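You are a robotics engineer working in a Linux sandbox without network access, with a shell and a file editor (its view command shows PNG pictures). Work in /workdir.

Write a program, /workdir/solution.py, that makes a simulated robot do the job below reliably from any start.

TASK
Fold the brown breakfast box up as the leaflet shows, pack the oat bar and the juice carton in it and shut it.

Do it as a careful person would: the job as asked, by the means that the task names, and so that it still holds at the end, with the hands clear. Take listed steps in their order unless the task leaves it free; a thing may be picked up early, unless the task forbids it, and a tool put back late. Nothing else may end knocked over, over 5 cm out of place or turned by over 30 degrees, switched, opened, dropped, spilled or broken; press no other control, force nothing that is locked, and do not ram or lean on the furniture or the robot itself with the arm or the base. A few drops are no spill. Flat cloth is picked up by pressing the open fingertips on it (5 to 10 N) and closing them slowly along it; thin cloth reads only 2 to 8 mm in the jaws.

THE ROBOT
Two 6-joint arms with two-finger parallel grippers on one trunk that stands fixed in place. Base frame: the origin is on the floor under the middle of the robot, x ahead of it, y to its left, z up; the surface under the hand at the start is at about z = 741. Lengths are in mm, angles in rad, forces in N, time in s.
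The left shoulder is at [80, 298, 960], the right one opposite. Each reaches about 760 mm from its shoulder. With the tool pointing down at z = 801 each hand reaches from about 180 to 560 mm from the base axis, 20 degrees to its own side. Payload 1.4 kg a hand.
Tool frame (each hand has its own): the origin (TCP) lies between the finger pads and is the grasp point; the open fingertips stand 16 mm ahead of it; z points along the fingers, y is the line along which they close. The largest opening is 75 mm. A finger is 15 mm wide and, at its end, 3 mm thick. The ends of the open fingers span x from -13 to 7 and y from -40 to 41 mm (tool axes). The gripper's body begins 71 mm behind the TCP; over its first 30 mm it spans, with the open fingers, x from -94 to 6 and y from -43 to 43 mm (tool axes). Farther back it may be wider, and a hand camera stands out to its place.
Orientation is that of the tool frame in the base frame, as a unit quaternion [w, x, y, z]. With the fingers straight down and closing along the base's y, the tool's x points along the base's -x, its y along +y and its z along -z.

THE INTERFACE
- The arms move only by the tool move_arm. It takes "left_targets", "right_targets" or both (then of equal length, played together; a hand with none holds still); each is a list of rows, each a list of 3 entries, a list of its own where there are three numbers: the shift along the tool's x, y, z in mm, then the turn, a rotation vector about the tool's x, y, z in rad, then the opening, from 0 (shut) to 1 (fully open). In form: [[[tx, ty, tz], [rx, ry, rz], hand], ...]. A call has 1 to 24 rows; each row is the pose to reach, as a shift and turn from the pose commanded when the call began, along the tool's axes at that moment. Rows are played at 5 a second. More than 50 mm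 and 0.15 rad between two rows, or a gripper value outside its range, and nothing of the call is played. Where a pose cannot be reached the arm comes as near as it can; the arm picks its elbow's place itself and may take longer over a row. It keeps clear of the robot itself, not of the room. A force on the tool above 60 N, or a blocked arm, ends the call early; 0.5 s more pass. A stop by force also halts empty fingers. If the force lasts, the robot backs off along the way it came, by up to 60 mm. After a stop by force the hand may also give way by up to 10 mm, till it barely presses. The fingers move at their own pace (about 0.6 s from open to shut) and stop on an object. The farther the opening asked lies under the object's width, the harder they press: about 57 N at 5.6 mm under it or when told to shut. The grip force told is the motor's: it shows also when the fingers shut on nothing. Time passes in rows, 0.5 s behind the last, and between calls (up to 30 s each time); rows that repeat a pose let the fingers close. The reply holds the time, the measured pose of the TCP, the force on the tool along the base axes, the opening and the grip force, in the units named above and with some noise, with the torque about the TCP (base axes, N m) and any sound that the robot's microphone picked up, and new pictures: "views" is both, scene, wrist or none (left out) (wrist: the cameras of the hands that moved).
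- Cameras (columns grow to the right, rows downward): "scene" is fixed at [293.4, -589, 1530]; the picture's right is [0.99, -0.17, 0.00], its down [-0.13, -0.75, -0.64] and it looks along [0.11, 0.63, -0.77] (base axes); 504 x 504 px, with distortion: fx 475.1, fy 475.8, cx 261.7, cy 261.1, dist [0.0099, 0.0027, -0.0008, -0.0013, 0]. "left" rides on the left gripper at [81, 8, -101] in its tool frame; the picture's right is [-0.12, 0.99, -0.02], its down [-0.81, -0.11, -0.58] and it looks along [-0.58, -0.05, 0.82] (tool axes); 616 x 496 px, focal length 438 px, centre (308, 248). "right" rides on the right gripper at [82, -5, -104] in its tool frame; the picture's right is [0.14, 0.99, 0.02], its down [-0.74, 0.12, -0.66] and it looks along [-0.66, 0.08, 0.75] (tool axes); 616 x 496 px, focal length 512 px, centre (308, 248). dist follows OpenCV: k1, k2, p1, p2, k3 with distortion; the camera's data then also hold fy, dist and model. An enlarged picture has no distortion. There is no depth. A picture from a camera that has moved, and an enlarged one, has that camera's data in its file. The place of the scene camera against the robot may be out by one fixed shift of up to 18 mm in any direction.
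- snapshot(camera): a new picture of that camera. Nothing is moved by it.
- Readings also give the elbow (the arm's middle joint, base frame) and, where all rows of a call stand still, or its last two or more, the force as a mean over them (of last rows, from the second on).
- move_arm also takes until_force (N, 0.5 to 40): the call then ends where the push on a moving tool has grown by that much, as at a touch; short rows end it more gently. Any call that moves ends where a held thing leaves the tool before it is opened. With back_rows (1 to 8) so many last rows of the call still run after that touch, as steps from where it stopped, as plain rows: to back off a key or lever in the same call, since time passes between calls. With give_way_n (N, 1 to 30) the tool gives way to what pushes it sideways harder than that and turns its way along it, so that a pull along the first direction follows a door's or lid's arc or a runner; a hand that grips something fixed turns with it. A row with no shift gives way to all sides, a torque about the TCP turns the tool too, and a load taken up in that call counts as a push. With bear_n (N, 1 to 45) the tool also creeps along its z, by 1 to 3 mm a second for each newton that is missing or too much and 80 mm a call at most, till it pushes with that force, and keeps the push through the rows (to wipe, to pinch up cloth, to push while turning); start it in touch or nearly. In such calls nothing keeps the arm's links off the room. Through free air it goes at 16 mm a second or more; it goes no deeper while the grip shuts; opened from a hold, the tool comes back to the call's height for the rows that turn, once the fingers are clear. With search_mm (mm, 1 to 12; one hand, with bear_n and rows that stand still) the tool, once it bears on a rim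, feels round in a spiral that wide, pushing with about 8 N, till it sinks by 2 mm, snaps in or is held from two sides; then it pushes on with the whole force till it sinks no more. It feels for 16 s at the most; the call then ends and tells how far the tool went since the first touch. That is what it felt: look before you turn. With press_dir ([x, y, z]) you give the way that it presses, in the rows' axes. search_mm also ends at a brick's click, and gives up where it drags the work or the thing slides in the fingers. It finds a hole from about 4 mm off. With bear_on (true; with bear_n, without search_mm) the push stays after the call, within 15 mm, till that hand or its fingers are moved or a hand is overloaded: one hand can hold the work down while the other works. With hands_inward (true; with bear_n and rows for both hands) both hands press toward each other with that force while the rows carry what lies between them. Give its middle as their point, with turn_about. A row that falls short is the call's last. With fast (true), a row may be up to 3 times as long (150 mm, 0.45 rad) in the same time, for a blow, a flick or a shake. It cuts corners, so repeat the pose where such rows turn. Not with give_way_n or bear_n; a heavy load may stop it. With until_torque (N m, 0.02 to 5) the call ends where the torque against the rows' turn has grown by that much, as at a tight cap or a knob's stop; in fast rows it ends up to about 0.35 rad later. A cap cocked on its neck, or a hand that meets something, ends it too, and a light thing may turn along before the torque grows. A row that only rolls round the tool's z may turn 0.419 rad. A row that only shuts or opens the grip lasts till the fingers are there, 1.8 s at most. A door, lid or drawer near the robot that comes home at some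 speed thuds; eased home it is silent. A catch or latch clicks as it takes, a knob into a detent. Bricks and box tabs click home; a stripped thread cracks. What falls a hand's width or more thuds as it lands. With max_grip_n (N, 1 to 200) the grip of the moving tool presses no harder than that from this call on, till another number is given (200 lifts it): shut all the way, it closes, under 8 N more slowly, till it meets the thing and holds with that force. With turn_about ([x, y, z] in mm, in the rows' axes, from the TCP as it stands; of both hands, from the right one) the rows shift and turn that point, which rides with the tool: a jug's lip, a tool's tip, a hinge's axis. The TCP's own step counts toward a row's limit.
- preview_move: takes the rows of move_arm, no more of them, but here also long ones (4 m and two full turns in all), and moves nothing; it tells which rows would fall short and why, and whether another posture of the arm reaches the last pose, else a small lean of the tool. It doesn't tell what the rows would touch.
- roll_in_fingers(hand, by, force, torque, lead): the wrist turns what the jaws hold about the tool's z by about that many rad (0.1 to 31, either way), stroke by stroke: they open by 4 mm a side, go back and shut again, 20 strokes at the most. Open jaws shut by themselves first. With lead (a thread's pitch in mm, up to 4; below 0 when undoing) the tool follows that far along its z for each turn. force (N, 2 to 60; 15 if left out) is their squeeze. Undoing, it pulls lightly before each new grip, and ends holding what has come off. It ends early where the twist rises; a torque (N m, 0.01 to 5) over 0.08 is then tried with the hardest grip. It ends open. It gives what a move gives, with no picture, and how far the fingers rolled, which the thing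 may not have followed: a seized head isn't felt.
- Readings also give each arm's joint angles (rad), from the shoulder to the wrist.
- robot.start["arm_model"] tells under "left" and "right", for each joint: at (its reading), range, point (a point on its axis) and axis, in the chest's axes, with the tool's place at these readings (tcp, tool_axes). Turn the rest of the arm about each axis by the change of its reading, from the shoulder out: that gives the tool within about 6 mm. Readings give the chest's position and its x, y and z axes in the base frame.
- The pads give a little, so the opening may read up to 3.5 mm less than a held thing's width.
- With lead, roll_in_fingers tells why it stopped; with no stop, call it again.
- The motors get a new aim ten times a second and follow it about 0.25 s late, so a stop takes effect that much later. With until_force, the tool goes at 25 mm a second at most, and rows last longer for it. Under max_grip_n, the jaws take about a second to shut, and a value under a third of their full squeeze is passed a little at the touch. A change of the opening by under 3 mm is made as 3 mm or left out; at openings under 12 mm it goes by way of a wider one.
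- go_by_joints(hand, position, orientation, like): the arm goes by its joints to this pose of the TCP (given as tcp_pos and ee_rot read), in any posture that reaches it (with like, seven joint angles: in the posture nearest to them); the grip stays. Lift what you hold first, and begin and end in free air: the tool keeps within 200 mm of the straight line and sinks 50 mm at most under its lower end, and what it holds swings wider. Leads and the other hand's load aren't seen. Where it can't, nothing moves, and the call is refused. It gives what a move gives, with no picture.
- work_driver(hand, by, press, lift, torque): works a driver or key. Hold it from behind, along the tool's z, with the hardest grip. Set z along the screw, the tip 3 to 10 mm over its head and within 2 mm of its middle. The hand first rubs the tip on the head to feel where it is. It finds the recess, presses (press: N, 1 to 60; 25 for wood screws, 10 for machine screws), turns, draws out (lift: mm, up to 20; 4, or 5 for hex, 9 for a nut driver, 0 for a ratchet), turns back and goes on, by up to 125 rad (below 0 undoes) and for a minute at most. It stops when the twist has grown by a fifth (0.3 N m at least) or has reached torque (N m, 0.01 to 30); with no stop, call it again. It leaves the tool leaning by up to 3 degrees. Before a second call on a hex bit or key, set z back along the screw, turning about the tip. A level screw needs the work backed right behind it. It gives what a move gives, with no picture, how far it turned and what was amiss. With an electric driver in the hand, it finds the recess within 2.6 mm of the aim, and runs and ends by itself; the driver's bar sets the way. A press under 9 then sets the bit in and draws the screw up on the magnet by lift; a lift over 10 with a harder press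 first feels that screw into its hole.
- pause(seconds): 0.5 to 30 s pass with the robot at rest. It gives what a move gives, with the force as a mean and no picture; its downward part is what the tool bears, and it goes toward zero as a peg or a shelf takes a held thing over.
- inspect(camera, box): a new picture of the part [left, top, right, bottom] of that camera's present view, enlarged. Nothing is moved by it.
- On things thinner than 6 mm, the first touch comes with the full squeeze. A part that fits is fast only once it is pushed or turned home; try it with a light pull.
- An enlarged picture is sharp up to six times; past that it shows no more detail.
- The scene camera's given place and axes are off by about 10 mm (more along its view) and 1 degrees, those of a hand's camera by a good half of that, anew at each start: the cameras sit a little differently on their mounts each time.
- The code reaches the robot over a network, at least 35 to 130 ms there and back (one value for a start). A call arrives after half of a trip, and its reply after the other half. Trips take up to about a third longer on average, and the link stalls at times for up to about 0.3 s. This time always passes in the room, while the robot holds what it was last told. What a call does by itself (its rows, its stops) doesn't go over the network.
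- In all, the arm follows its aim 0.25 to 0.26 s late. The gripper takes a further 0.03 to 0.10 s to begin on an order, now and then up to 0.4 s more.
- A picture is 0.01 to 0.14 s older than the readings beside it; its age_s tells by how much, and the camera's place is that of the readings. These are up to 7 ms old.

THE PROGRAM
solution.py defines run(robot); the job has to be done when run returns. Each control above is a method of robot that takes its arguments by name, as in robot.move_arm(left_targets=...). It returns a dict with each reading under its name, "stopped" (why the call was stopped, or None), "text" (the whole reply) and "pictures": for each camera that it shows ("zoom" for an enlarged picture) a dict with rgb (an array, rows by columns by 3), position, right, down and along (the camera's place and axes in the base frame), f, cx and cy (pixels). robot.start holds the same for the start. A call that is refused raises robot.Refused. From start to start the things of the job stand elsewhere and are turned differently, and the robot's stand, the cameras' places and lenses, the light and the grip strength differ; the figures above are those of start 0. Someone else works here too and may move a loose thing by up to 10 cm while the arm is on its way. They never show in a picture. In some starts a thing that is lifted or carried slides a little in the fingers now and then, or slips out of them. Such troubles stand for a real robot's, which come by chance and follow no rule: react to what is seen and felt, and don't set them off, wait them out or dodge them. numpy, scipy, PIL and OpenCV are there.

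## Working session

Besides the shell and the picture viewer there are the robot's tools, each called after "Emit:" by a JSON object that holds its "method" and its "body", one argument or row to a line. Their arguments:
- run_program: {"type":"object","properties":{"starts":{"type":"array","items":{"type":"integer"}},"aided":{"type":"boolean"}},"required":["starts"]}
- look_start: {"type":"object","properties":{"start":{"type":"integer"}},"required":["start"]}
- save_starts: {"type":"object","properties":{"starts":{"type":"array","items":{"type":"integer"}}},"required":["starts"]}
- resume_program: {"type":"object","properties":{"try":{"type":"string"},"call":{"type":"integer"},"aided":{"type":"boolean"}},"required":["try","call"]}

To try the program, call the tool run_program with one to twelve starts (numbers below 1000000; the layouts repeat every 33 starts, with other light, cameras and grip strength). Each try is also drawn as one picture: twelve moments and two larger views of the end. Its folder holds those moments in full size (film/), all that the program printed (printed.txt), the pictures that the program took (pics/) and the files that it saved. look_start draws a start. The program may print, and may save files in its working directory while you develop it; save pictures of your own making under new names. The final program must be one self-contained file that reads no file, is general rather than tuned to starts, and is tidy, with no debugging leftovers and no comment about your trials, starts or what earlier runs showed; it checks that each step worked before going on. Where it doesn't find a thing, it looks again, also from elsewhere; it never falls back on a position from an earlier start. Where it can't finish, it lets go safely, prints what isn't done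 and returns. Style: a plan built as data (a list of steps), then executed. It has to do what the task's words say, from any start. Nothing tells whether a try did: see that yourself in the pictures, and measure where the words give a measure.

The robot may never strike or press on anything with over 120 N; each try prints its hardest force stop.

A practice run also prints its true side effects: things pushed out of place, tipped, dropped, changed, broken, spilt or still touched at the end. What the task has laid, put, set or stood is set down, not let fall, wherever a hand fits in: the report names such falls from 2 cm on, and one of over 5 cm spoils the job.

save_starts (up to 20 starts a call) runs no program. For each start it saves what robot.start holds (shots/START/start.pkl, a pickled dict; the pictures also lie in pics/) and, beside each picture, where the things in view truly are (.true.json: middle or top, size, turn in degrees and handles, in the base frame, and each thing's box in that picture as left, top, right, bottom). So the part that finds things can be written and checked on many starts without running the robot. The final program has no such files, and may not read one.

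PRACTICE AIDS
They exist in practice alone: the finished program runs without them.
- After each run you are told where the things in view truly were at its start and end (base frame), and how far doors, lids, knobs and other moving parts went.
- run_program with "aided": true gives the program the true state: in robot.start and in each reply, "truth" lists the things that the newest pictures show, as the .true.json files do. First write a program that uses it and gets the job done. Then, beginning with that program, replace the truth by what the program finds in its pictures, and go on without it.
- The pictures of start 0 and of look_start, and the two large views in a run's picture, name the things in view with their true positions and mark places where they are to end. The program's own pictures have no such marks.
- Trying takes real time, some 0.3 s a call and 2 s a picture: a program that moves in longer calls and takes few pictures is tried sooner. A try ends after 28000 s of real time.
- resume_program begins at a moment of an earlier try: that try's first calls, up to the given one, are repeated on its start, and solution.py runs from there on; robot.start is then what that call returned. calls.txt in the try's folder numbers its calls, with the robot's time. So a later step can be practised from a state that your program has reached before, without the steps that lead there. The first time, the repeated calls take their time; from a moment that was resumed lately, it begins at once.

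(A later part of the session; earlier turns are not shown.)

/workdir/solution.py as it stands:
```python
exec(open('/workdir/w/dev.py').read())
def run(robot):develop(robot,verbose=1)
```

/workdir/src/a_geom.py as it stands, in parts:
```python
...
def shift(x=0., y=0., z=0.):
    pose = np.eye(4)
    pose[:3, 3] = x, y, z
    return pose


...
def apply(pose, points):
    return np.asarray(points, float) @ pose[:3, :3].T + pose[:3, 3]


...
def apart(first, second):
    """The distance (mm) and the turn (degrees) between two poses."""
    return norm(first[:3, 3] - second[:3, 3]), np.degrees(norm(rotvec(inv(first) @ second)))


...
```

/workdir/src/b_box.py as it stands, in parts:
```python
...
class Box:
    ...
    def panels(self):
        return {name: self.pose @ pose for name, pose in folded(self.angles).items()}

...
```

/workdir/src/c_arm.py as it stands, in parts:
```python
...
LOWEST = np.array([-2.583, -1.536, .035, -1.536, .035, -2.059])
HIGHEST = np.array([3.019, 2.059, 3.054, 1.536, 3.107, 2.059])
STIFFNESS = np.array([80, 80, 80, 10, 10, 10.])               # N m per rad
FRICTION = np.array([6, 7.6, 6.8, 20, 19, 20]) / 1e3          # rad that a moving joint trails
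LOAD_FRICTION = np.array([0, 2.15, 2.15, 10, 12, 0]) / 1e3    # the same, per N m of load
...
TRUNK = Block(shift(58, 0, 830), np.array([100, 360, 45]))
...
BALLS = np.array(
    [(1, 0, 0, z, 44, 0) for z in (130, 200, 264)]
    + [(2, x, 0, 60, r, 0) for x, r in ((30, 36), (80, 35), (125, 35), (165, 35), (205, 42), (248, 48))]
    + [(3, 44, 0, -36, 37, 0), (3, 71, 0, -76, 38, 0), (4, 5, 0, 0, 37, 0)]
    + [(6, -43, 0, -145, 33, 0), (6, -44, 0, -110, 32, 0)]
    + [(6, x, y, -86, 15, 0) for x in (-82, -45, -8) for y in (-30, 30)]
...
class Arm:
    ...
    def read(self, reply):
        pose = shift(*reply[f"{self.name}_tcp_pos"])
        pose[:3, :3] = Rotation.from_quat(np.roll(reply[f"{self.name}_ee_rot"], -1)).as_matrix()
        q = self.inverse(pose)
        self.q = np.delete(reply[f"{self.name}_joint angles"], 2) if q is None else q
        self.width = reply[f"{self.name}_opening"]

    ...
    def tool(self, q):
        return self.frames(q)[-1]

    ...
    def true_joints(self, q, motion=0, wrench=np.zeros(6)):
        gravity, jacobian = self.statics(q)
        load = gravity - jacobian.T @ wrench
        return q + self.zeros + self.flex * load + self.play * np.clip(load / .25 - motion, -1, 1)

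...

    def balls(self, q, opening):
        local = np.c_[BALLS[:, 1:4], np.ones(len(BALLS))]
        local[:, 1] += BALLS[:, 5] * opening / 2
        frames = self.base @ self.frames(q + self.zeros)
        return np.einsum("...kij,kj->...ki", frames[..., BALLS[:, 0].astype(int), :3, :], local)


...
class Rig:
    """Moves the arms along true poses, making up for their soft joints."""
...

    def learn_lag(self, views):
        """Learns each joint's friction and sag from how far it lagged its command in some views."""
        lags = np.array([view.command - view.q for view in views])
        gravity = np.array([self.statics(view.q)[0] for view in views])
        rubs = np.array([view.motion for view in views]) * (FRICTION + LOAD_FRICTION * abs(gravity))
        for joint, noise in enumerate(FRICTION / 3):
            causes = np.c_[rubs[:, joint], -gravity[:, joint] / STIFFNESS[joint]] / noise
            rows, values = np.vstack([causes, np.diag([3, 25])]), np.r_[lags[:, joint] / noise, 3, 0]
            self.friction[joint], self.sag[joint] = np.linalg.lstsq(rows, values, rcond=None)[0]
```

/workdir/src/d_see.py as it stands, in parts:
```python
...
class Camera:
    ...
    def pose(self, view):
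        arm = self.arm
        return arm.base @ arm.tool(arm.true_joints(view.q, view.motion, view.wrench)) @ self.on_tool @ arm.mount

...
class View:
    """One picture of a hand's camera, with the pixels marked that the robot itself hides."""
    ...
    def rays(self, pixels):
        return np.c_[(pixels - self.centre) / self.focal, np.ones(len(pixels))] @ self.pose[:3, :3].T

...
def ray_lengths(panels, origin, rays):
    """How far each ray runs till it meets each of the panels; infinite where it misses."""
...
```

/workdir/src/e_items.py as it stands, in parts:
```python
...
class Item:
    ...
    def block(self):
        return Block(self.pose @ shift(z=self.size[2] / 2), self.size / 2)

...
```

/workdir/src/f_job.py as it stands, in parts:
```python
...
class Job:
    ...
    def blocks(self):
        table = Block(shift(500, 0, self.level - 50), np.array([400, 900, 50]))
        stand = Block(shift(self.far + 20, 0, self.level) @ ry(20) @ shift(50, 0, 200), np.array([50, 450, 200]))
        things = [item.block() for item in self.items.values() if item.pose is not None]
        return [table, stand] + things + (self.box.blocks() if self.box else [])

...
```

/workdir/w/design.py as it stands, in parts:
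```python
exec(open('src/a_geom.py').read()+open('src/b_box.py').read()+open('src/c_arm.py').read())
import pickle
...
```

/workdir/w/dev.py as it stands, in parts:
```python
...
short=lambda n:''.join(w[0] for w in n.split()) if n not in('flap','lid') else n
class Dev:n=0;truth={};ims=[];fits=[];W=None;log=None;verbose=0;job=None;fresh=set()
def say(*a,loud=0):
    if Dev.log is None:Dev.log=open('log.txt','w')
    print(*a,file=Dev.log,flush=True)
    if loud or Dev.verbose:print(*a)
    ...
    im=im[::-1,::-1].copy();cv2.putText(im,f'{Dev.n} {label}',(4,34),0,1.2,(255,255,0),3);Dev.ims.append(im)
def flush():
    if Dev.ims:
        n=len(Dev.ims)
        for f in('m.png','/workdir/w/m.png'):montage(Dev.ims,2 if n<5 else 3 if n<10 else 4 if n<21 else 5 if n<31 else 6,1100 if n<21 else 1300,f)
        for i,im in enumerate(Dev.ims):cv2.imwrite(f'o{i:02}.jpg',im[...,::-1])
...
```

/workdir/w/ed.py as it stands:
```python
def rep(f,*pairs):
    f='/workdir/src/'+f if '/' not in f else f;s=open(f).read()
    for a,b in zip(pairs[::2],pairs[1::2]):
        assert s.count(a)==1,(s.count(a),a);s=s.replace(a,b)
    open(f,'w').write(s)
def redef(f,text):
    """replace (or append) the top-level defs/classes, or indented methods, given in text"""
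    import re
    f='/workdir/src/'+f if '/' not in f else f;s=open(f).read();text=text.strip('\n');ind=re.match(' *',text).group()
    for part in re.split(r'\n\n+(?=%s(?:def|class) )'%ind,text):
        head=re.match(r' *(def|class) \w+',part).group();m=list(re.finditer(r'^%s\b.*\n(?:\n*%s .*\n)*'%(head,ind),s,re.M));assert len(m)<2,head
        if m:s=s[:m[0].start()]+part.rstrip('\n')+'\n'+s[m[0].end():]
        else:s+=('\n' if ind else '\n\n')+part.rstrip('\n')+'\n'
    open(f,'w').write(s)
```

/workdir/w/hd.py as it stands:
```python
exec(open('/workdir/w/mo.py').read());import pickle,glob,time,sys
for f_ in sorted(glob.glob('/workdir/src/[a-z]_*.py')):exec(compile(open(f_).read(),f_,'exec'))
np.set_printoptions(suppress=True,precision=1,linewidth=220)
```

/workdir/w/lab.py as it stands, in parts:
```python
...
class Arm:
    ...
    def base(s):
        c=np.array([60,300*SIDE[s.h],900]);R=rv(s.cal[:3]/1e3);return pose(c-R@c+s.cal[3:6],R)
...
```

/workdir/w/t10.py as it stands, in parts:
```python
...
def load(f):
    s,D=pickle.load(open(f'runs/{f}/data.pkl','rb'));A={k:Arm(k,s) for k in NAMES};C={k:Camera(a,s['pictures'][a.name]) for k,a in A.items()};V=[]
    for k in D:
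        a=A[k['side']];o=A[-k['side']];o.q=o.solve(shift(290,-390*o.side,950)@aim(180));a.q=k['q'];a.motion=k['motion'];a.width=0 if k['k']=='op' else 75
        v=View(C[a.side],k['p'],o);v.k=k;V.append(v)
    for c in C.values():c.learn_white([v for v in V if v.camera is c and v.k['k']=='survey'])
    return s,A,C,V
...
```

Emit:
{"method": "run_program", "body": {
  "starts": [1],
  "aided": true
}}

```text
start 1: the program ran to its end; ended at 118 s after 52 calls; force stops 0; side effects: none; picture: runs/066_start1/film.png
truly, at the start (base frame, mm): brown breakfast box middle [406.0, 180.0, 744.0], turned -158.0 degrees; oat bar middle [510.0, 419.0, 751.0], turned -18.0 degrees; brown breakfast box inside top [408.0, 176.0, 746.0], turned -158.0 degrees; juice carton middle [273.0, -47.0, 758.0], turned -89.0 degrees; brown breakfast box right lid wing middle [367.0, -53.0, 744.0], turned to 0.0 degrees (shut 90.0, open 0.0); brown breakfast box right front ear middle [244.0, 222.0, 744.0], turned to -0.0 degrees (shut 90.0, open 0.0); brown breakfast box tuck flap middle [517.0, -95.0, 744.0], turned to -0.0 degrees (shut 90.0, open 0.0); brown breakfast box front wall middle [369.0, 273.0, 744.0], turned to 0.0 degrees (shut 90.0, open 0.0); brown breakfast box lid middle [481.0, -6.0, 744.0], turned to 0.0 degrees (shut 90.0, open 0.0)
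truly, at the end (base frame, mm): brown breakfast box middle [406.0, 180.0, 744.0], turned -158.0 degrees; oat bar middle [510.0, 419.0, 751.0], turned -18.0 degrees; brown breakfast box inside top [408.0, 176.0, 746.0], turned -158.0 degrees; juice carton middle [273.0, -47.0, 758.0], turned -89.0 degrees; brown breakfast box front wall middle [369.0, 273.0, 744.0], turned to 0.0 degrees (shut 90.0, open 0.0); brown breakfast box right front ear middle [244.0, 222.0, 744.0], turned to -0.0 degrees (shut 90.0, open 0.0); brown breakfast box left front ear middle [494.0, 323.0, 744.0], turned to -0.0 degrees (shut 90.0, open 0.0); brown breakfast box right outer wall middle [274.0, 127.0, 744.0], turned to -0.0 degrees (shut 90.0, open 0.0); brown breakfast box right wall top middle [239.0, 112.0, 744.0], turned to -0.0 degrees (shut 90.0, open 0.0); brown breakfast box left outer wall middle [539.0, 233.0, 744.0], turned to 0.0 degrees (shut 90.0, open 0.0); brown breakfast box right inner wall middle [204.0, 99.0, 744.0], turned to -0.0 degrees (shut 90.0, open 0.0); brown breakfast box left wall top middle [574.0, 247.0, 744.0], turned to 0.0 degrees (shut 90.0, open 0.0); brown breakfast box back wall middle [444.0, 86.0, 744.0], turned to -0.0 degrees (shut 90.0, open 0.0); brown breakfast box left inner wall middle [609.0, 261.0, 744.0], turned to 0.0 degrees (shut 90.0, open 0.0); brown breakfast box right lid wing middle [367.0, -53.0, 744.0], turned to 0.0 degrees (shut 90.0, open 0.0); brown breakfast box right back ear middle [318.0, 37.0, 744.0], turned to 0.0 degrees (shut 90.0, open 0.0)
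truly, parts that move: brown breakfast box right lid wing turns from 90 (shut) to 0 (open) degrees: 0 at the start, 0 to 0 on the way, 0 at the end; brown breakfast box right front ear turns from 90 (shut) to 0 (open) degrees: -0 at the start, -0 to -0 on the way, -0 at the end; brown breakfast box tuck flap turns from 90 (shut) to 0 (open) degrees: -0 at the start, -0 to -0 on the way, -0 at the end; brown breakfast box front wall turns from 90 (shut) to 0 (open) degrees: 0 at the start, 0 to 0 on the way, 0 at the end; brown breakfast box lid turns from 90 (shut) to 0 (open) degrees: 0 at the start, 0 to 0 on the way, 0 at the end; brown breakfast box left front ear turns from 90 (shut) to 0 (open) degrees: -0 at the start, -0 to -0 on the way, -0 at the end; brown breakfast box right outer wall turns from 90 (shut) to 0 (open) degrees: -0 at the start, -0 to -0 on the way, -0 at the end; brown breakfast box right wall top turns from 90 (shut) to 0 (open) degrees: -0 at the start, -0 to -0 on the way, -0 at the end
== 0: 0 find the things and calibrate
Traceback (most recent call last):
  File "<string>", line 100, in develop
  File "/workdir/src/g_prepare.py", line 40, in learn_the_place
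    camera.arm.learn_lag(views[side])
    ^^^^^^^^^^^^^^^^^^^^
AttributeError: 'Arm' object has no attribute 'learn_lag'
```

View /workdir/w/m.png

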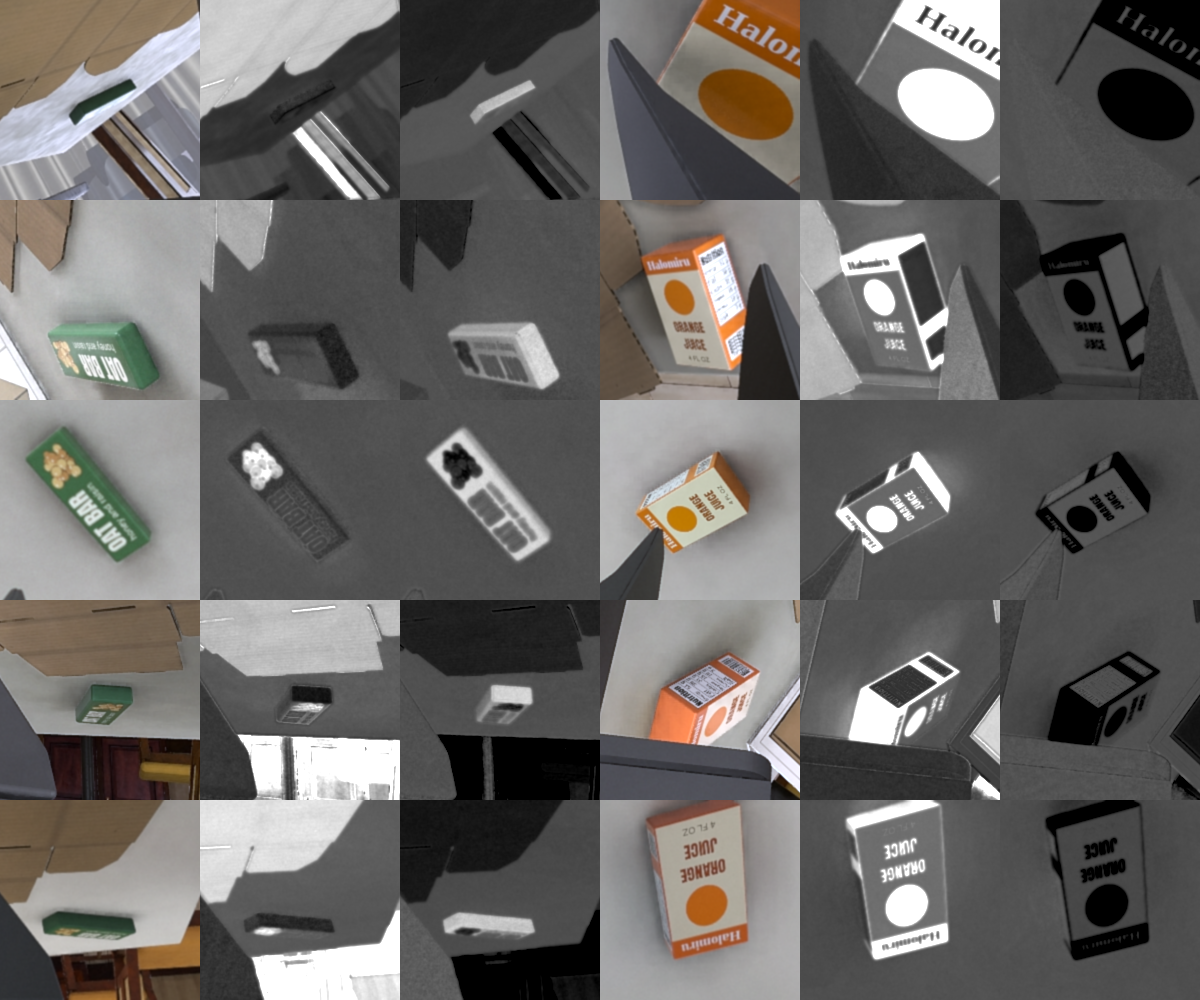

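```bash
cd /workdir; python - <<'E'
exec(open('w/ed.py').read())
s=open('src/c_arm.py').read();i=s.index('\n    def learn_lag');m=s[i:];s=s[:i].replace('\n    def balls(',m+'\n    def balls(');open('src/c_arm.py','w').write(s)
rep('/workdir/w/dev.py','def flush():\n',"def flush():\n    cv2.imwrite('/workdir/w/m.png',np.zeros((8,8),'uint8'))\n")
E
cat > w/dry.py <<'E'
# mock robot: the world is whatever the program believes
exec(open('/workdir/solution.py').read())
os.makedirs('/tmp/dry',exist_ok=True);os.chdir('/tmp/dry')
STIFFNESS[:]=1e9;FRICTION[:]=1e-9;LOAD_FRICTION[:]=0
FING=np.array([(x,t/2,14-s,t/2) for s in(1.5,4,7,10,14,18,23,28,34,41,49,58,68,78) for t in[np.interp(s,[0,15,35,65],[3,5.5,12,23])] for w in[np.interp(s,[0,15,35,80],[11,15,27,90])] for x in np.linspace(6-t/2,6-w+t/2,4)])
def polydist(P,Q):
    E=np.roll(Q,-1,0)-Q;D=P[:,None]-Q;t=((D*E).sum(-1)/(E*E).sum(-1)).clip(0,1);d=norm(D-t[...,None]*E,axis=-1).min(1)
    c=((D[...,1]<0)!=(D[...,1]<E[:,1]))&(D[...,0]<E[:,0]*D[...,1]/np.where(E[:,1]==0,1,E[:,1]));return np.where(c.sum(1)%2,0,d)
LAB=[f'f{14-z:.0f}' for z in FING[:,2]]*2+['cam' if s[0]==6 and s[1]>20 else f'L{s[0]:.0f}' for s in BALLS[:-12]]
def fine(job,a,q,op,box=None,skip=0):
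    T=a.base@a.tool(a.true_joints(q));S=np.vstack([FING*[1,s,1,1]+[0,s*op/2,0,0] for s in(1,-1)]);W=a.balls(q,op)
    P=np.vstack([apply(T,S[:,:3]),W[:-12]]);r=np.r_[S[:,3]-999*(14-S[:,2]<skip),BALLS[:-12,4]];d=P[:,2]-r-job.level;out={'table':(d.min(),LAB[d.argmin()])}
    for k,F in (box or job.box).panels().items():
        Q=apply(inv(F),P);d=np.hypot(polydist(Q[:,:2],PANELS[k].outline),Q[:,2]-1.5)-1.5-r;out[short(k)]=(d.min(),LAB[d.argmin()])
    for k,b in [('trunk',TRUNK),('stand',job.blocks()[1])]+[(n[:3],i.block()) for n,i in job.items.items() if i.pose is not None]:
        d=norm(np.maximum(abs(apply(inv(b.pose),P))-b.half,0),axis=1)-r;d[len(S):len(S)+6]=99;out[k]=(d.min(),LAB[d.argmin()])
    return out
_play=Rig.play
def play(s,rows,**kw):
    job=Dev.job
    if job.box is not None:
        for a in rows:
            o=s.arms[-a.side];R=[(a.command,rows[a][0][1])]+rows[a];G=[]
            for i,(p,q) in enumerate(zip(R,R[1:])):
                for t in(.5,1):
                    g=fine(job,a,p[0]+(q[0]-p[0])*t,q[1]);d=norm(a.balls(*q)[:,None]-o.balls(*(rows[o][i] if o in rows else (o.command,o.opening))),axis=-1)-BALLS[:,4]-BALLS[:,4:5];g['arm']=(d.min(),'');G.append(g)
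            out=[]
            for k in G[0]:
                i=np.argmin([g[k][0] for g in G]);d,n=G[i][k]
                if d<(18 if k in('arm','trunk','stand') else 7):out.append(f'{k}:{d:.0f}{n}@{(i+1)/len(G):.1f}')
            m=min(min((q-LOWEST).min(),(HIGHEST-q).min()) for q,_ in rows[a])
            if m<.15:out.append(f'joint:{m:.2f}')
            if out and Dev.gaps:say('  gap',Dev.n+1,a.name[0],[f'{f.name}:{f.lineno}' for f in traceback.extract_stack() if '/src/' in f.filename and f.filename[13]>'f'][-1:],*out)
    _play(s,rows,**kw)
    for a in rows:
        a.q=a.command.copy();a.width=a.opening or 2.2
        for i in job.items.values():
            if not a.opening and i.pose is not None and apart(a.goal,i.pose)[0]<30:Mock.held[a.side]=i.size[1]
        if a.opening:Mock.held.pop(a.side,0)
        a.width=Mock.held.get(a.side,a.width)
    s.clicks+=1
Rig.play=play;Dev.gaps=1
class Mock:
    class Refused(Exception):pass
    held={}
    def __init__(s):s.start=pickle.load(open('/workdir/shots/6/start.pkl','rb'))
    def __getattr__(s,k):return lambda **kw:dict(text='',stopped=None)
    def snapshot(s,camera):
        job=Dev.job;c=job.cameras[1 if camera=='right' else -1];C=c.arm.tool(c.arm.q)@c.on_tool
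        p=dict(position=C[:3,3],right=C[:3,0],down=C[:3,1],along=C[:3,2],f=480,cx=308,cy=248,rgb=np.zeros((496,616,3),'uint8'));v=View(c,p,job.arms[-c.arm.side])
        px=np.mgrid[.5:496:2,.5:616:2][::-1].reshape(2,-1).T;P=(job.box or Box(shift(400,60,740)@rz(-130))).panels();R=v.rays(px);L=ray_lengths(P,v.pose[:3,3],R)
        col=[np.array([150,124,98])*(.8+.2*abs(F[2,2])+.1*abs(F[0,2])) for F in P.values()]+[(40,110,60),(230,120,30),(170,170,170)];L=[L]
        for i,y in zip(job.items.values(),(380,-350)):
            b=i.block() if i.pose is not None else Block(shift(400,y,740+i.size[2]/2),i.size/2);o=apply(inv(b.pose),v.pose[:3,3]);w=R@b.pose[:3,:3]+1e-9;lo,hi=(-b.half-o)/w,(b.half-o)/w
            e,l=np.minimum(lo,hi).max(1),np.maximum(lo,hi).min(1);L.append(np.where((e<l)&(e>0),e,np.inf)[:,None])
        p['rgb']=cv2.resize(np.array(col)[np.hstack(L+[np.full((len(R),1),1e8)]).argmin(1)].reshape(248,308,3).astype('uint8'),(616,496))
        return dict(text='',stopped=None,pictures={camera:p})
scene=lambda *a,**k:0
_dev=develop
develop=lambda r,*a,**k:_dev(r,*a,**{**k,'verbose':1,'moves':0,'keep':0,**eval('dict(%s)'%','.join(sys.argv[1:]))})
if __name__=='__main__':run(Mock())
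E
time python w/dry.py
```

```text
== 0: 0 find the things and calibrate
  gap 84 r [] joint:0.12
  gap 86 r [] joint:0.12
box [400.2  60.3 739.2] -130 far 710
[ 1.9  2.9 -0.2  0.1  0.3 -0.1 -1.6 -1.2 -1.5  0.3 -0.2  1.4 -1.6 -3.7  0.4 -0.7  1.1 -4.8  0.2 -0.1  1.1  0.2  0.4] [0.1 0.1 0.1 0.1 0.1 0.1] [ 0.   0.2 -0.2 -0.2 -0.1  0. ]
[ 2.8 -1.9  0.2 -0.1 -0.3  0.1 -1.9 -0.5 -0.5  0.3 -0.8  0.  -1.1  3.1 -0.5 -0.6  1.1  0.8  0.  -0.1 -0.5 -0.  -0.1] [0.1 0.1 0.1 0.1 0.1 0.1] [ 0.   0.5 -0.3 -0.2 -0.1  0. ]
== 86: 1 put the oat bar aside
   i 91 oat bar 0.4 [399.8 383.4] 0 [112.9  38.6  18.1] 
  gap 93 l ['take:101'] table:6f2@1.0
  gap 94 l ['take:103'] table:6f2@0.1 oat:-2f10@0.1
  gap 95 l ['take:107'] oat:-2f7@0.2
  gap 96 l ['put_aside:138'] oat:1f2@0.0
  gap 97 l ['put_aside:139'] table:7f2@1.0
  gap 98 l ['put_aside:140'] table:6f2@0.1
  gap 99 l ['find_item:77'] joint:0.05
  gap 101 l ['find_item:77'] joint:0.05
   i 103 oat bar 0.4 [535.  384.9] 10 [114.4  39.2  18.1] 
  gap 104 l ['put_aside:124'] joint:0.09
== 104: 2 put the juice carton aside
   i 109 juice carton 0.3 [ 403.4 -350.4] 0 [83.7 48.7 31.2] 
  gap 111 r ['take:101'] table:6f2@1.0
  gap 112 r ['take:103'] table:6f2@0.1 jui:-4f23@0.1
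  gap 113 r ['take:107'] jui:-3f18@0.2
  gap 114 r ['put_aside:138'] jui:-2f10@0.0
  gap 115 r ['put_aside:139'] table:6f2@1.0
  gap 116 r ['put_aside:140'] table:6f2@0.1
   i 121 juice carton 0.3 [ 535.1 -385.1] -10 [84.8 49.3 31.2] 
== 122: 3 square the blank
   # 126 0.89/422 moved [-0.4 -0.1 -0. ] 0.0 
  gap 129 r ['square_blank:170'] table:3f2@0.2 rbe:2f2@0.9 row:-0f2@0.2 rwt:-0f2@0.6 riw:4f2@0.6
  gap 129 l ['square_blank:170'] table:2f2@0.2 f:-0f2@0.4 fw:-0f2@0.7 low:-1f2@0.2
   # 134 0.84/291 moved [ 0.1 -0.2  0. ] 0.0 
== 134: end
done 23s
real	0m23.627s
user	0m23.066s
sys	0m0.622s
```

Emit:
{"method": "run_program", "body": {
  "starts": [1],
  "aided": true
}}

```text
start 1: the program ran to its end; ended at 308 s after 135 calls; force stops 0; side effects: none; picture: runs/067_start1/film.png
truly, at the start (base frame, mm): brown breakfast box middle [406.0, 180.0, 744.0], turned -158.0 degrees; oat bar middle [510.0, 419.0, 751.0], turned -18.0 degrees; brown breakfast box inside top [408.0, 176.0, 746.0], turned -158.0 degrees; juice carton middle [273.0, -47.0, 758.0], turned -89.0 degrees; brown breakfast box right lid wing middle [367.0, -53.0, 744.0], turned to 0.0 degrees (shut 90.0, open 0.0); brown breakfast box right front ear middle [244.0, 222.0, 744.0], turned to -0.0 degrees (shut 90.0, open 0.0); brown breakfast box tuck flap middle [517.0, -95.0, 744.0], turned to -0.0 degrees (shut 90.0, open 0.0); brown breakfast box front wall middle [369.0, 273.0, 744.0], turned to 0.0 degrees (shut 90.0, open 0.0); brown breakfast box lid middle [481.0, -6.0, 744.0], turned to 0.0 degrees (shut 90.0, open 0.0)
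truly, at the end (base frame, mm): brown breakfast box middle [406.0, 180.0, 744.0], turned -158.0 degrees; oat bar middle [530.0, 386.0, 751.0], turned 10.0 degrees; brown breakfast box inside top [408.0, 176.0, 746.0], turned -158.0 degrees; juice carton middle [531.0, -386.0, 758.0], turned -99.0 degrees; brown breakfast box front wall middle [369.0, 273.0, 744.0], turned to 0.0 degrees (shut 90.0, open 0.0); brown breakfast box right front ear middle [244.0, 222.0, 744.0], turned to -0.0 degrees (shut 90.0, open 0.0); brown breakfast box tuck flap middle [517.0, -95.0, 744.0], turned to -0.0 degrees (shut 90.0, open 0.0); brown breakfast box left front ear middle [494.0, 323.0, 744.0], turned to -0.0 degrees (shut 90.0, open 0.0); brown breakfast box right outer wall middle [274.0, 127.0, 744.0], turned to -0.0 degrees (shut 90.0, open 0.0); brown breakfast box right lid wing middle [367.0, -53.0, 744.0], turned to 0.0 degrees (shut 90.0, open 0.0); brown breakfast box right wall top middle [239.0, 112.0, 744.0], turned to -0.0 degrees (shut 90.0, open 0.0); brown breakfast box lid middle [481.0, -6.0, 744.0], turned to 0.0 degrees (shut 90.0, open 0.0); brown breakfast box left outer wall middle [539.0, 233.0, 744.0], turned to 0.0 degrees (shut 90.0, open 0.0); brown breakfast box right inner wall middle [204.0, 99.0, 744.0], turned to -0.0 degrees (shut 90.0, open 0.0); brown breakfast box left wall top middle [574.0, 247.0, 744.0], turned to 0.0 degrees (shut 90.0, open 0.0); brown breakfast box back wall middle [444.0, 86.0, 744.0], turned to -0.0 degrees (shut 90.0, open 0.0)
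truly, parts that move: brown breakfast box right lid wing turns from 90 (shut) to 0 (open) degrees: 0 at the start, 0 to 0 on the way, 0 at the end; brown breakfast box right front ear turns from 90 (shut) to 0 (open) degrees: -0 at the start, -0 to -0 on the way, -0 at the end; brown breakfast box tuck flap turns from 90 (shut) to 0 (open) degrees: -0 at the start, -0 to -0 on the way, -0 at the end; brown breakfast box front wall turns from 90 (shut) to 0 (open) degrees: 0 at the start, 0 to 0 on the way, 0 at the end; brown breakfast box lid turns from 90 (shut) to 0 (open) degrees: 0 at the start, 0 to 0 on the way, 0 at the end; brown breakfast box left front ear turns from 90 (shut) to 0 (open) degrees: -0 at the start, -0 to -0 on the way, -0 at the end; brown breakfast box right outer wall turns from 90 (shut) to 0 (open) degrees: -0 at the start, -0 to -0 on the way, -0 at the end; brown breakfast box right wall top turns from 90 (shut) to 0 (open) degrees: -0 at the start, -0 to -0 on the way, -0 at the end
== 0: 0 find the things and calibrate
box [408.4 179.  745.8] -158 far 671
[  1.   -3.7  -0.5   5.7   2.2   0.1  -9.6  -8.7  -4.4  -2.6  -5.3  -6.2  -3.   -2.    1.1  11.2  -1.7 -35.4  -0.4   0.7   0.1   0.3  -4.2] [1.1 1.  1.  0.8 0.8 0.7] [0.  3.  4.  1.2 0.1 0. ]
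[ -2.6  -1.2  -0.4  -5.8  -2.2  -0.2   4.  -14.   -3.9  -7.8  -1.9  13.6   2.4  -6.4  -0.8 -37.    9.1 -11.8  -0.2   0.4  -0.3   0.5  -4. ] [1.2 1.  1.1 0.8 0.8 0.8] [0.  3.9 2.2 2.9 0.2 0. ]
== 82: 1 put the oat bar aside
   i 86 oat bar 0.7 [512.4 417.9] 162 [104.7  35.8  17.4] ERR [ 0.7 -0.2  0.2] -1 true size [106.0, 37.0, 17.0]
88 l [0 0 7] e[ 2.8  2.5 -1.3] f[-0.3 -0.3 -0.3] w59.8
91 l [-185 -183    7] e[-0.7 -0.4 -0.5] f[0.1 0.1 0.8] w36.4
92 l [ 0  0 19] e[-2.  -2.   0.1] f[ 0.1  0.1 -0.8] w36.4
93 l [535 385 765] e[1.8 0.5 0.9] f[-0.3 -0.1  1.4] w36.4
94 l [535 385 753] e[-3.7 -1.2 -1.3] f[0.4 0.1 1.1] w36.4
95 l [531 384 803] e[8.4 0.9 7.9] f[-0.8 -0.1 -1.6] w74.9
   i 99 oat bar 0.6 [533.  383.9] 10 [104.4  35.7  17.6] ERR [ 1.3 -1.2  0.3] -0 true size [106.0, 37.0, 17.0]
== 100: 2 put the juice carton aside
   i 106 juice carton 1.4 [275.6 -46.9] 1 [75.9 44.2 29.7] ERR [-0.1  1.5 -0.6] 0 true size [45.0, 76.0, 31.0]
108 r [1 0 7] e[-3.5 -1.7 -0.7] f[0.5 0.  0.9] w67.9
111 r [207 161   7] e[ 0.7 -0.8 -1. ] f[-0.   0.3  1.3] w42.3
112 r [ 1  0 19] e[ 0.3  1.6 -0.2] f[ 0.  -0.3  2.3] w42.3
114 r [ 536 -385  765] e[ 3.3 -1.5 -0.2] f[-0.7  0.2  2.8] w42.3
115 r [ 536 -385  753] e[-4.5 -0.6 -1.1] f[0.3 0.1 2.1] w42.3
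116 r [ 531 -384  803] e[ 7.6 -2.2 12.7] f[-0.4  0.2 -3.5] w74.9
   i 121 juice carton 3.3 [ 554.5 -391.2] -7 [55.9 32.5 31.1] ERR [20.  -4.3  0.1] 2 true size [45.0, 76.0, 31.0]
   i 126 juice carton 3.4 [ 559.1 -383.2] 123 [61.5 35.8 29.6] ERR [24.7  3.7 -0.7] -48 true size [45.0, 76.0, 31.0]
   i 130 juice carton 2.8 [ 532.  -387.6] -9 [74.9 43.6 29.9] ERR [-2.5 -0.7 -0.5] -0 true size [45.0, 76.0, 31.0]
   i 135 juice carton 3.2 [ 554.1 -388.8] 154 [54.8 31.9 30.9] ERR [19.7 -1.9 -0. ] -17 true size [45.0, 76.0, 31.0]
TROUBLE 135 the juice carton is not to be found ['put_aside:119', 'find_item:85']
```

View /workdir/w/m.png

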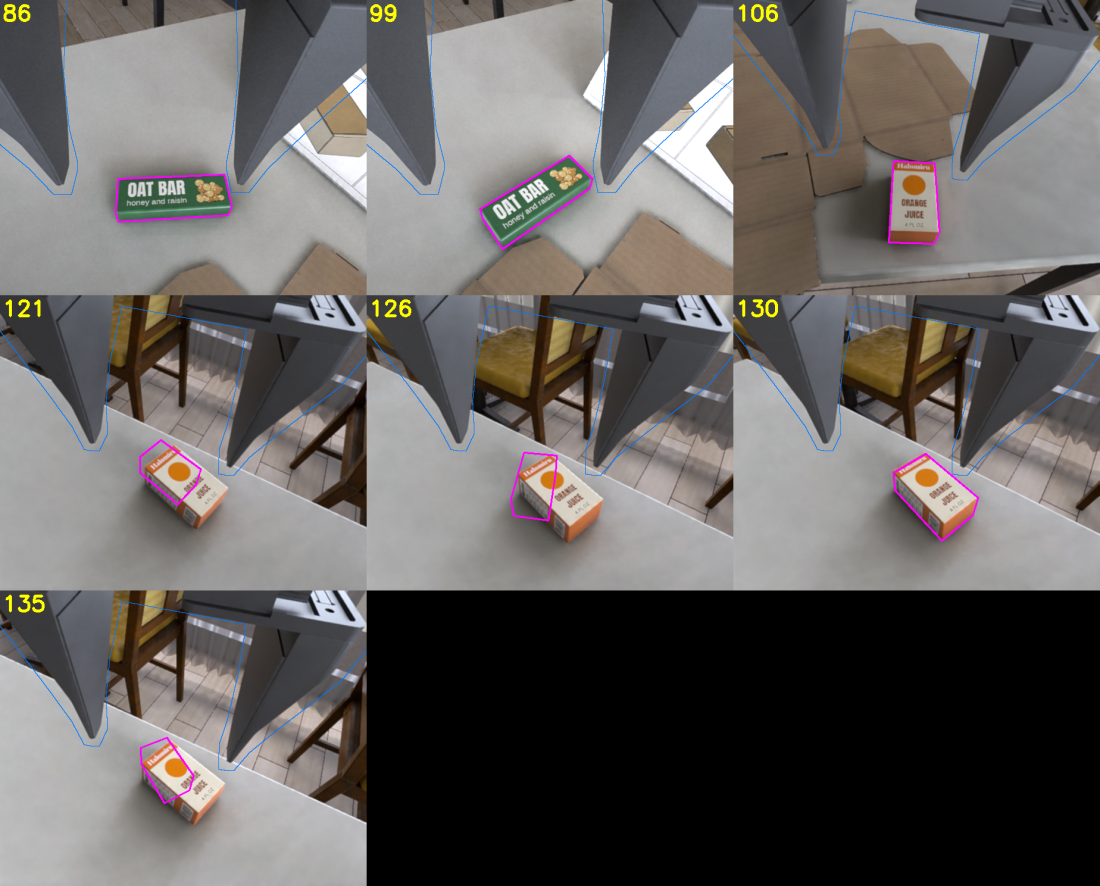

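```bash
cd /workdir && ls src w && wc -l src/* w/lab.py w/dev.py && cat src/a_geom.py src/b_box.py
```

```text
src:
a_geom.py
b_box.py
c_arm.py
d_see.py
e_items.py
f_job.py
g_prepare.py
z_plan.py

w:
base0.py
blank.png
cal6.pkl
cal6b.pkl
cal6c.pkl
cat.py
design.py
dev.py
dry.py
e_back.py
ed.py
hd.py
kin0.py
lab.py
m.png
mo.py
mont.py
mosaic.py
opt.py
sph.pkl
t1.py
t10.py
t11.py
t12.py
t13.py
t2.py
t3.py
t4.py
t5.py
t6.py
t7.py
t8.py
t9.py
top.py
vis0.py
   115 src/a_geom.py
    90 src/b_box.py
   312 src/c_arm.py
   321 src/d_see.py
    98 src/e_items.py
    86 src/f_job.py
   187 src/g_prepare.py
    22 src/z_plan.py
   479 w/lab.py
   113 w/dev.py
  1823 total
"""Folds the breakfast box, packs the oat bar and the juice carton in it and shuts it.

Lengths are in mm, forces in N, joint angles in rad and all other angles in degrees. Poses are
4 x 4 matrices. The box frame has its origin on the table under the middle of the box's floor,
X toward its right wall, Y toward its lid and Z up. `side` is +1 for right and -1 for left.
"""
import copy
import itertools
from collections import namedtuple

import cv2
import numpy as np
from numpy.linalg import inv, norm
from scipy.optimize import least_squares
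from scipy.spatial.transform import Rotation


class Trouble(Exception):
    """A step cannot be carried out as planned."""


# ---------------------------------------------------------------------------------- geometry

def sin(degrees):
    return np.sin(np.radians(degrees))


def cos(degrees):
    return np.cos(np.radians(degrees))


def wrap(degrees, period=360):
    return (degrees + period / 2) % period - period / 2


def unit(vectors):
    return vectors / (norm(vectors, axis=-1, keepdims=True) + 1e-12)


def shift(x=0., y=0., z=0.):
    pose = np.eye(4)
    pose[:3, 3] = x, y, z
    return pose


def spin(axis, radians):
    """Turns about the x, y or z axis (0, 1, 2), one for each angle given."""
    pose = np.empty(np.shape(radians) + (4, 4))
    pose[...] = np.eye(4)
    i, j = (axis + 1) % 3, (axis + 2) % 3
    pose[..., i, i] = pose[..., j, j] = np.cos(radians)
    pose[..., j, i] = np.sin(radians)
    pose[..., i, j] = -pose[..., j, i]
    return pose


def rx(degrees):
    return spin(0, np.radians(degrees))


def ry(degrees):
    return spin(1, np.radians(degrees))


def rz(degrees):
    return spin(2, np.radians(degrees))


def turn(vector):
    pose = np.eye(4)
    pose[:3, :3] = cv2.Rodrigues(np.array(vector, float))[0]
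    return pose


def about(point, rotation):
    return shift(*point) @ rotation @ inv(shift(*point))


def rotvec(pose):
    return Rotation.from_matrix(pose[:3, :3]).as_rotvec()


def heading(pose):
    return np.degrees(np.arctan2(pose[1, 0], pose[0, 0]))


def apply(pose, points):
    return np.asarray(points, float) @ pose[:3, :3].T + pose[:3, 3]


def blend(start, end, share):
    pose = start @ turn(share * rotvec(inv(start) @ end))
    pose[:3, 3] += share * (end[:3, 3] - start[:3, 3])
    return pose


def apart(first, second):
    """The distance (mm) and the turn (degrees) between two poses."""
    return norm(first[:3, 3] - second[:3, 3]), np.degrees(norm(rotvec(inv(first) @ second)))


DOWN = np.diag([-1., 1, -1, 1])


def aim(camera_side, lean_toward=0, lean=0):
    """A hand pointing down with its camera toward one bearing, its wrist leaning toward another."""
    return rz(lean_toward) @ ry(lean) @ rz(camera_side + 180 - lean_toward) @ DOWN


def mirrored(side, pose):
    """A right hand's pose in the box frame, or for the left side its mirror image."""
    return np.diag([side, 1, 1, 1]) @ pose @ np.diag([1, side, 1, 1])


Block = namedtuple("Block", "pose half")


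# ----------------------------------------------------------------------------------- the box

THICK = 3.
NAMES = {1: "right", -1: "left"}
Panel = namedtuple("Panel", "parent outward hinge outline")


def rectangle(x0, x1, y0, y1):
    return np.array([(x0, y0), (x1, y0), (x1, y1), (x0, y1)], float)


def die_cut():
    """The panels of the flat blank, each after the one that it hangs on."""
    def symmetric(half):
        return half + [(-x, y) for x, y in half[::-1]]

    front = symmetric([(105, -66.5), (105, -135.3), (10.8, -135.3), (9.4, -130), (4.5, -125.2)])
    flap = symmetric([(92.3, 265.3), (92.3, 306), (90.8, 314), (86, 322), (78.5, 326.7), (69.5, 328.4)])
    ear = np.array([(105, 70), (163, 70), (167, 73.8), (167, 117.5), (142, 130.6), (105, 133.2)])
    inner = [(184.1, 63.3), (250.3, 60.6), (250.3, 48.6), (253.3, 46), (253.3, 24), (250.3, 21.7)]
    inner = np.array(inner + [(x, -y) for x, y in inner[::-1]])
    wing = np.array([(97, 138.6), (107, 139.8), (116.5, 144.2), (125, 150.5), (137, 163.3),
                     (148.5, 179), (156.8, 194), (156.8, 237.3), (97, 259)])
    rows = [("floor", None, (0, 0), 0, rectangle(-108.3, 108.3, -66.5, 66.5)),
            ("front wall", "floor", (0, -1), 66.5, front),
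            ("back wall", "floor", (0, 1), 66.5, rectangle(-105, 105, 66.5, 135.8)),
            ("lid", "back wall", (0, 1), 135.8, rectangle(-97, 97, 135.8, 265.3)),
            ("flap", "lid", (0, 1), 265.3, flap)]
    for side, name in NAMES.items():
        out, flip = (side, 0), (side, 1)
        rows += [(f"{name} front ear", "front wall", out, 105, ear * (side, -1)),
                 (f"{name} back ear", "back wall", out, 105, ear * flip),
                 (f"{name} outer wall", "floor", out, 108.3, rectangle(108.3, 177.4, -67.8, 67.8) * flip),
                 (f"{name} wall top", f"{name} outer wall", out, 177.4, rectangle(177.4, 184.1, -63.6, 63.6) * flip),
                 (f"{name} inner wall", f"{name} wall top", out, 184.1, inner * flip),
                 (f"{name} wing", "lid", out, 96.8, wing * flip)]
    panels = {}
    for name, parent, outward, hinge, outline in rows:
        outline = np.array(outline, float)
        anticlockwise = cv2.contourArea(outline.astype("f"), True) > 0
        panels[name] = Panel(parent, np.array([*outward, 0.]), hinge, outline if anticlockwise else outline[::-1])
    return panels


PANELS = die_cut()
SLOTS = [(rectangle(99.2, 103.8, 21, 49) * (x, y))[::-x * y] for x in (1, -1) for y in (1, -1)]
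CREASES = list(PANELS)[1:]


def crease(name):
    """A point on a panel's crease and the axis that it folds about, in the flat blank."""
    outward = PANELS[name].outward
    return outward * PANELS[name].hinge + (0, 0, THICK / 2), np.array([outward[1], -outward[0], 0])


def folded(angles):
    """For each panel, the pose that takes it from the flat blank to its folded place."""
    poses = {"floor": np.eye(4)}
    for name in CREASES:
        poses[name] = poses[PANELS[name].parent]
        if angles.get(name):
            point, axis = crease(name)
            fold = turn(axis * np.radians(angles[name]))
            fold[:3, 3] = point - fold[:3, :3] @ point
            poses[name] = poses[name] @ fold
    return poses


def hangs_on(name, other):
    return name is not None and (name == other or hangs_on(PANELS[name].parent, other))


class Box:
    """Where the box is believed to be, and how far each crease is believed to be folded."""

    def __init__(self, pose, angles=None):
        self.pose = pose
        self.angles = {**dict.fromkeys(CREASES, 0.), **(angles or {})}

    def panels(self):
        return {name: self.pose @ pose for name, pose in folded(self.angles).items()}

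    def blocks(self):
        blocks = []
        for name, pose in self.panels().items():
            low, high = PANELS[name].outline.min(0), PANELS[name].outline.max(0)
            blocks.append(Block(pose @ shift(*(low + high) / 2, THICK / 2), np.r_[(high - low) / 2, THICK / 2]))
        return blocks
```

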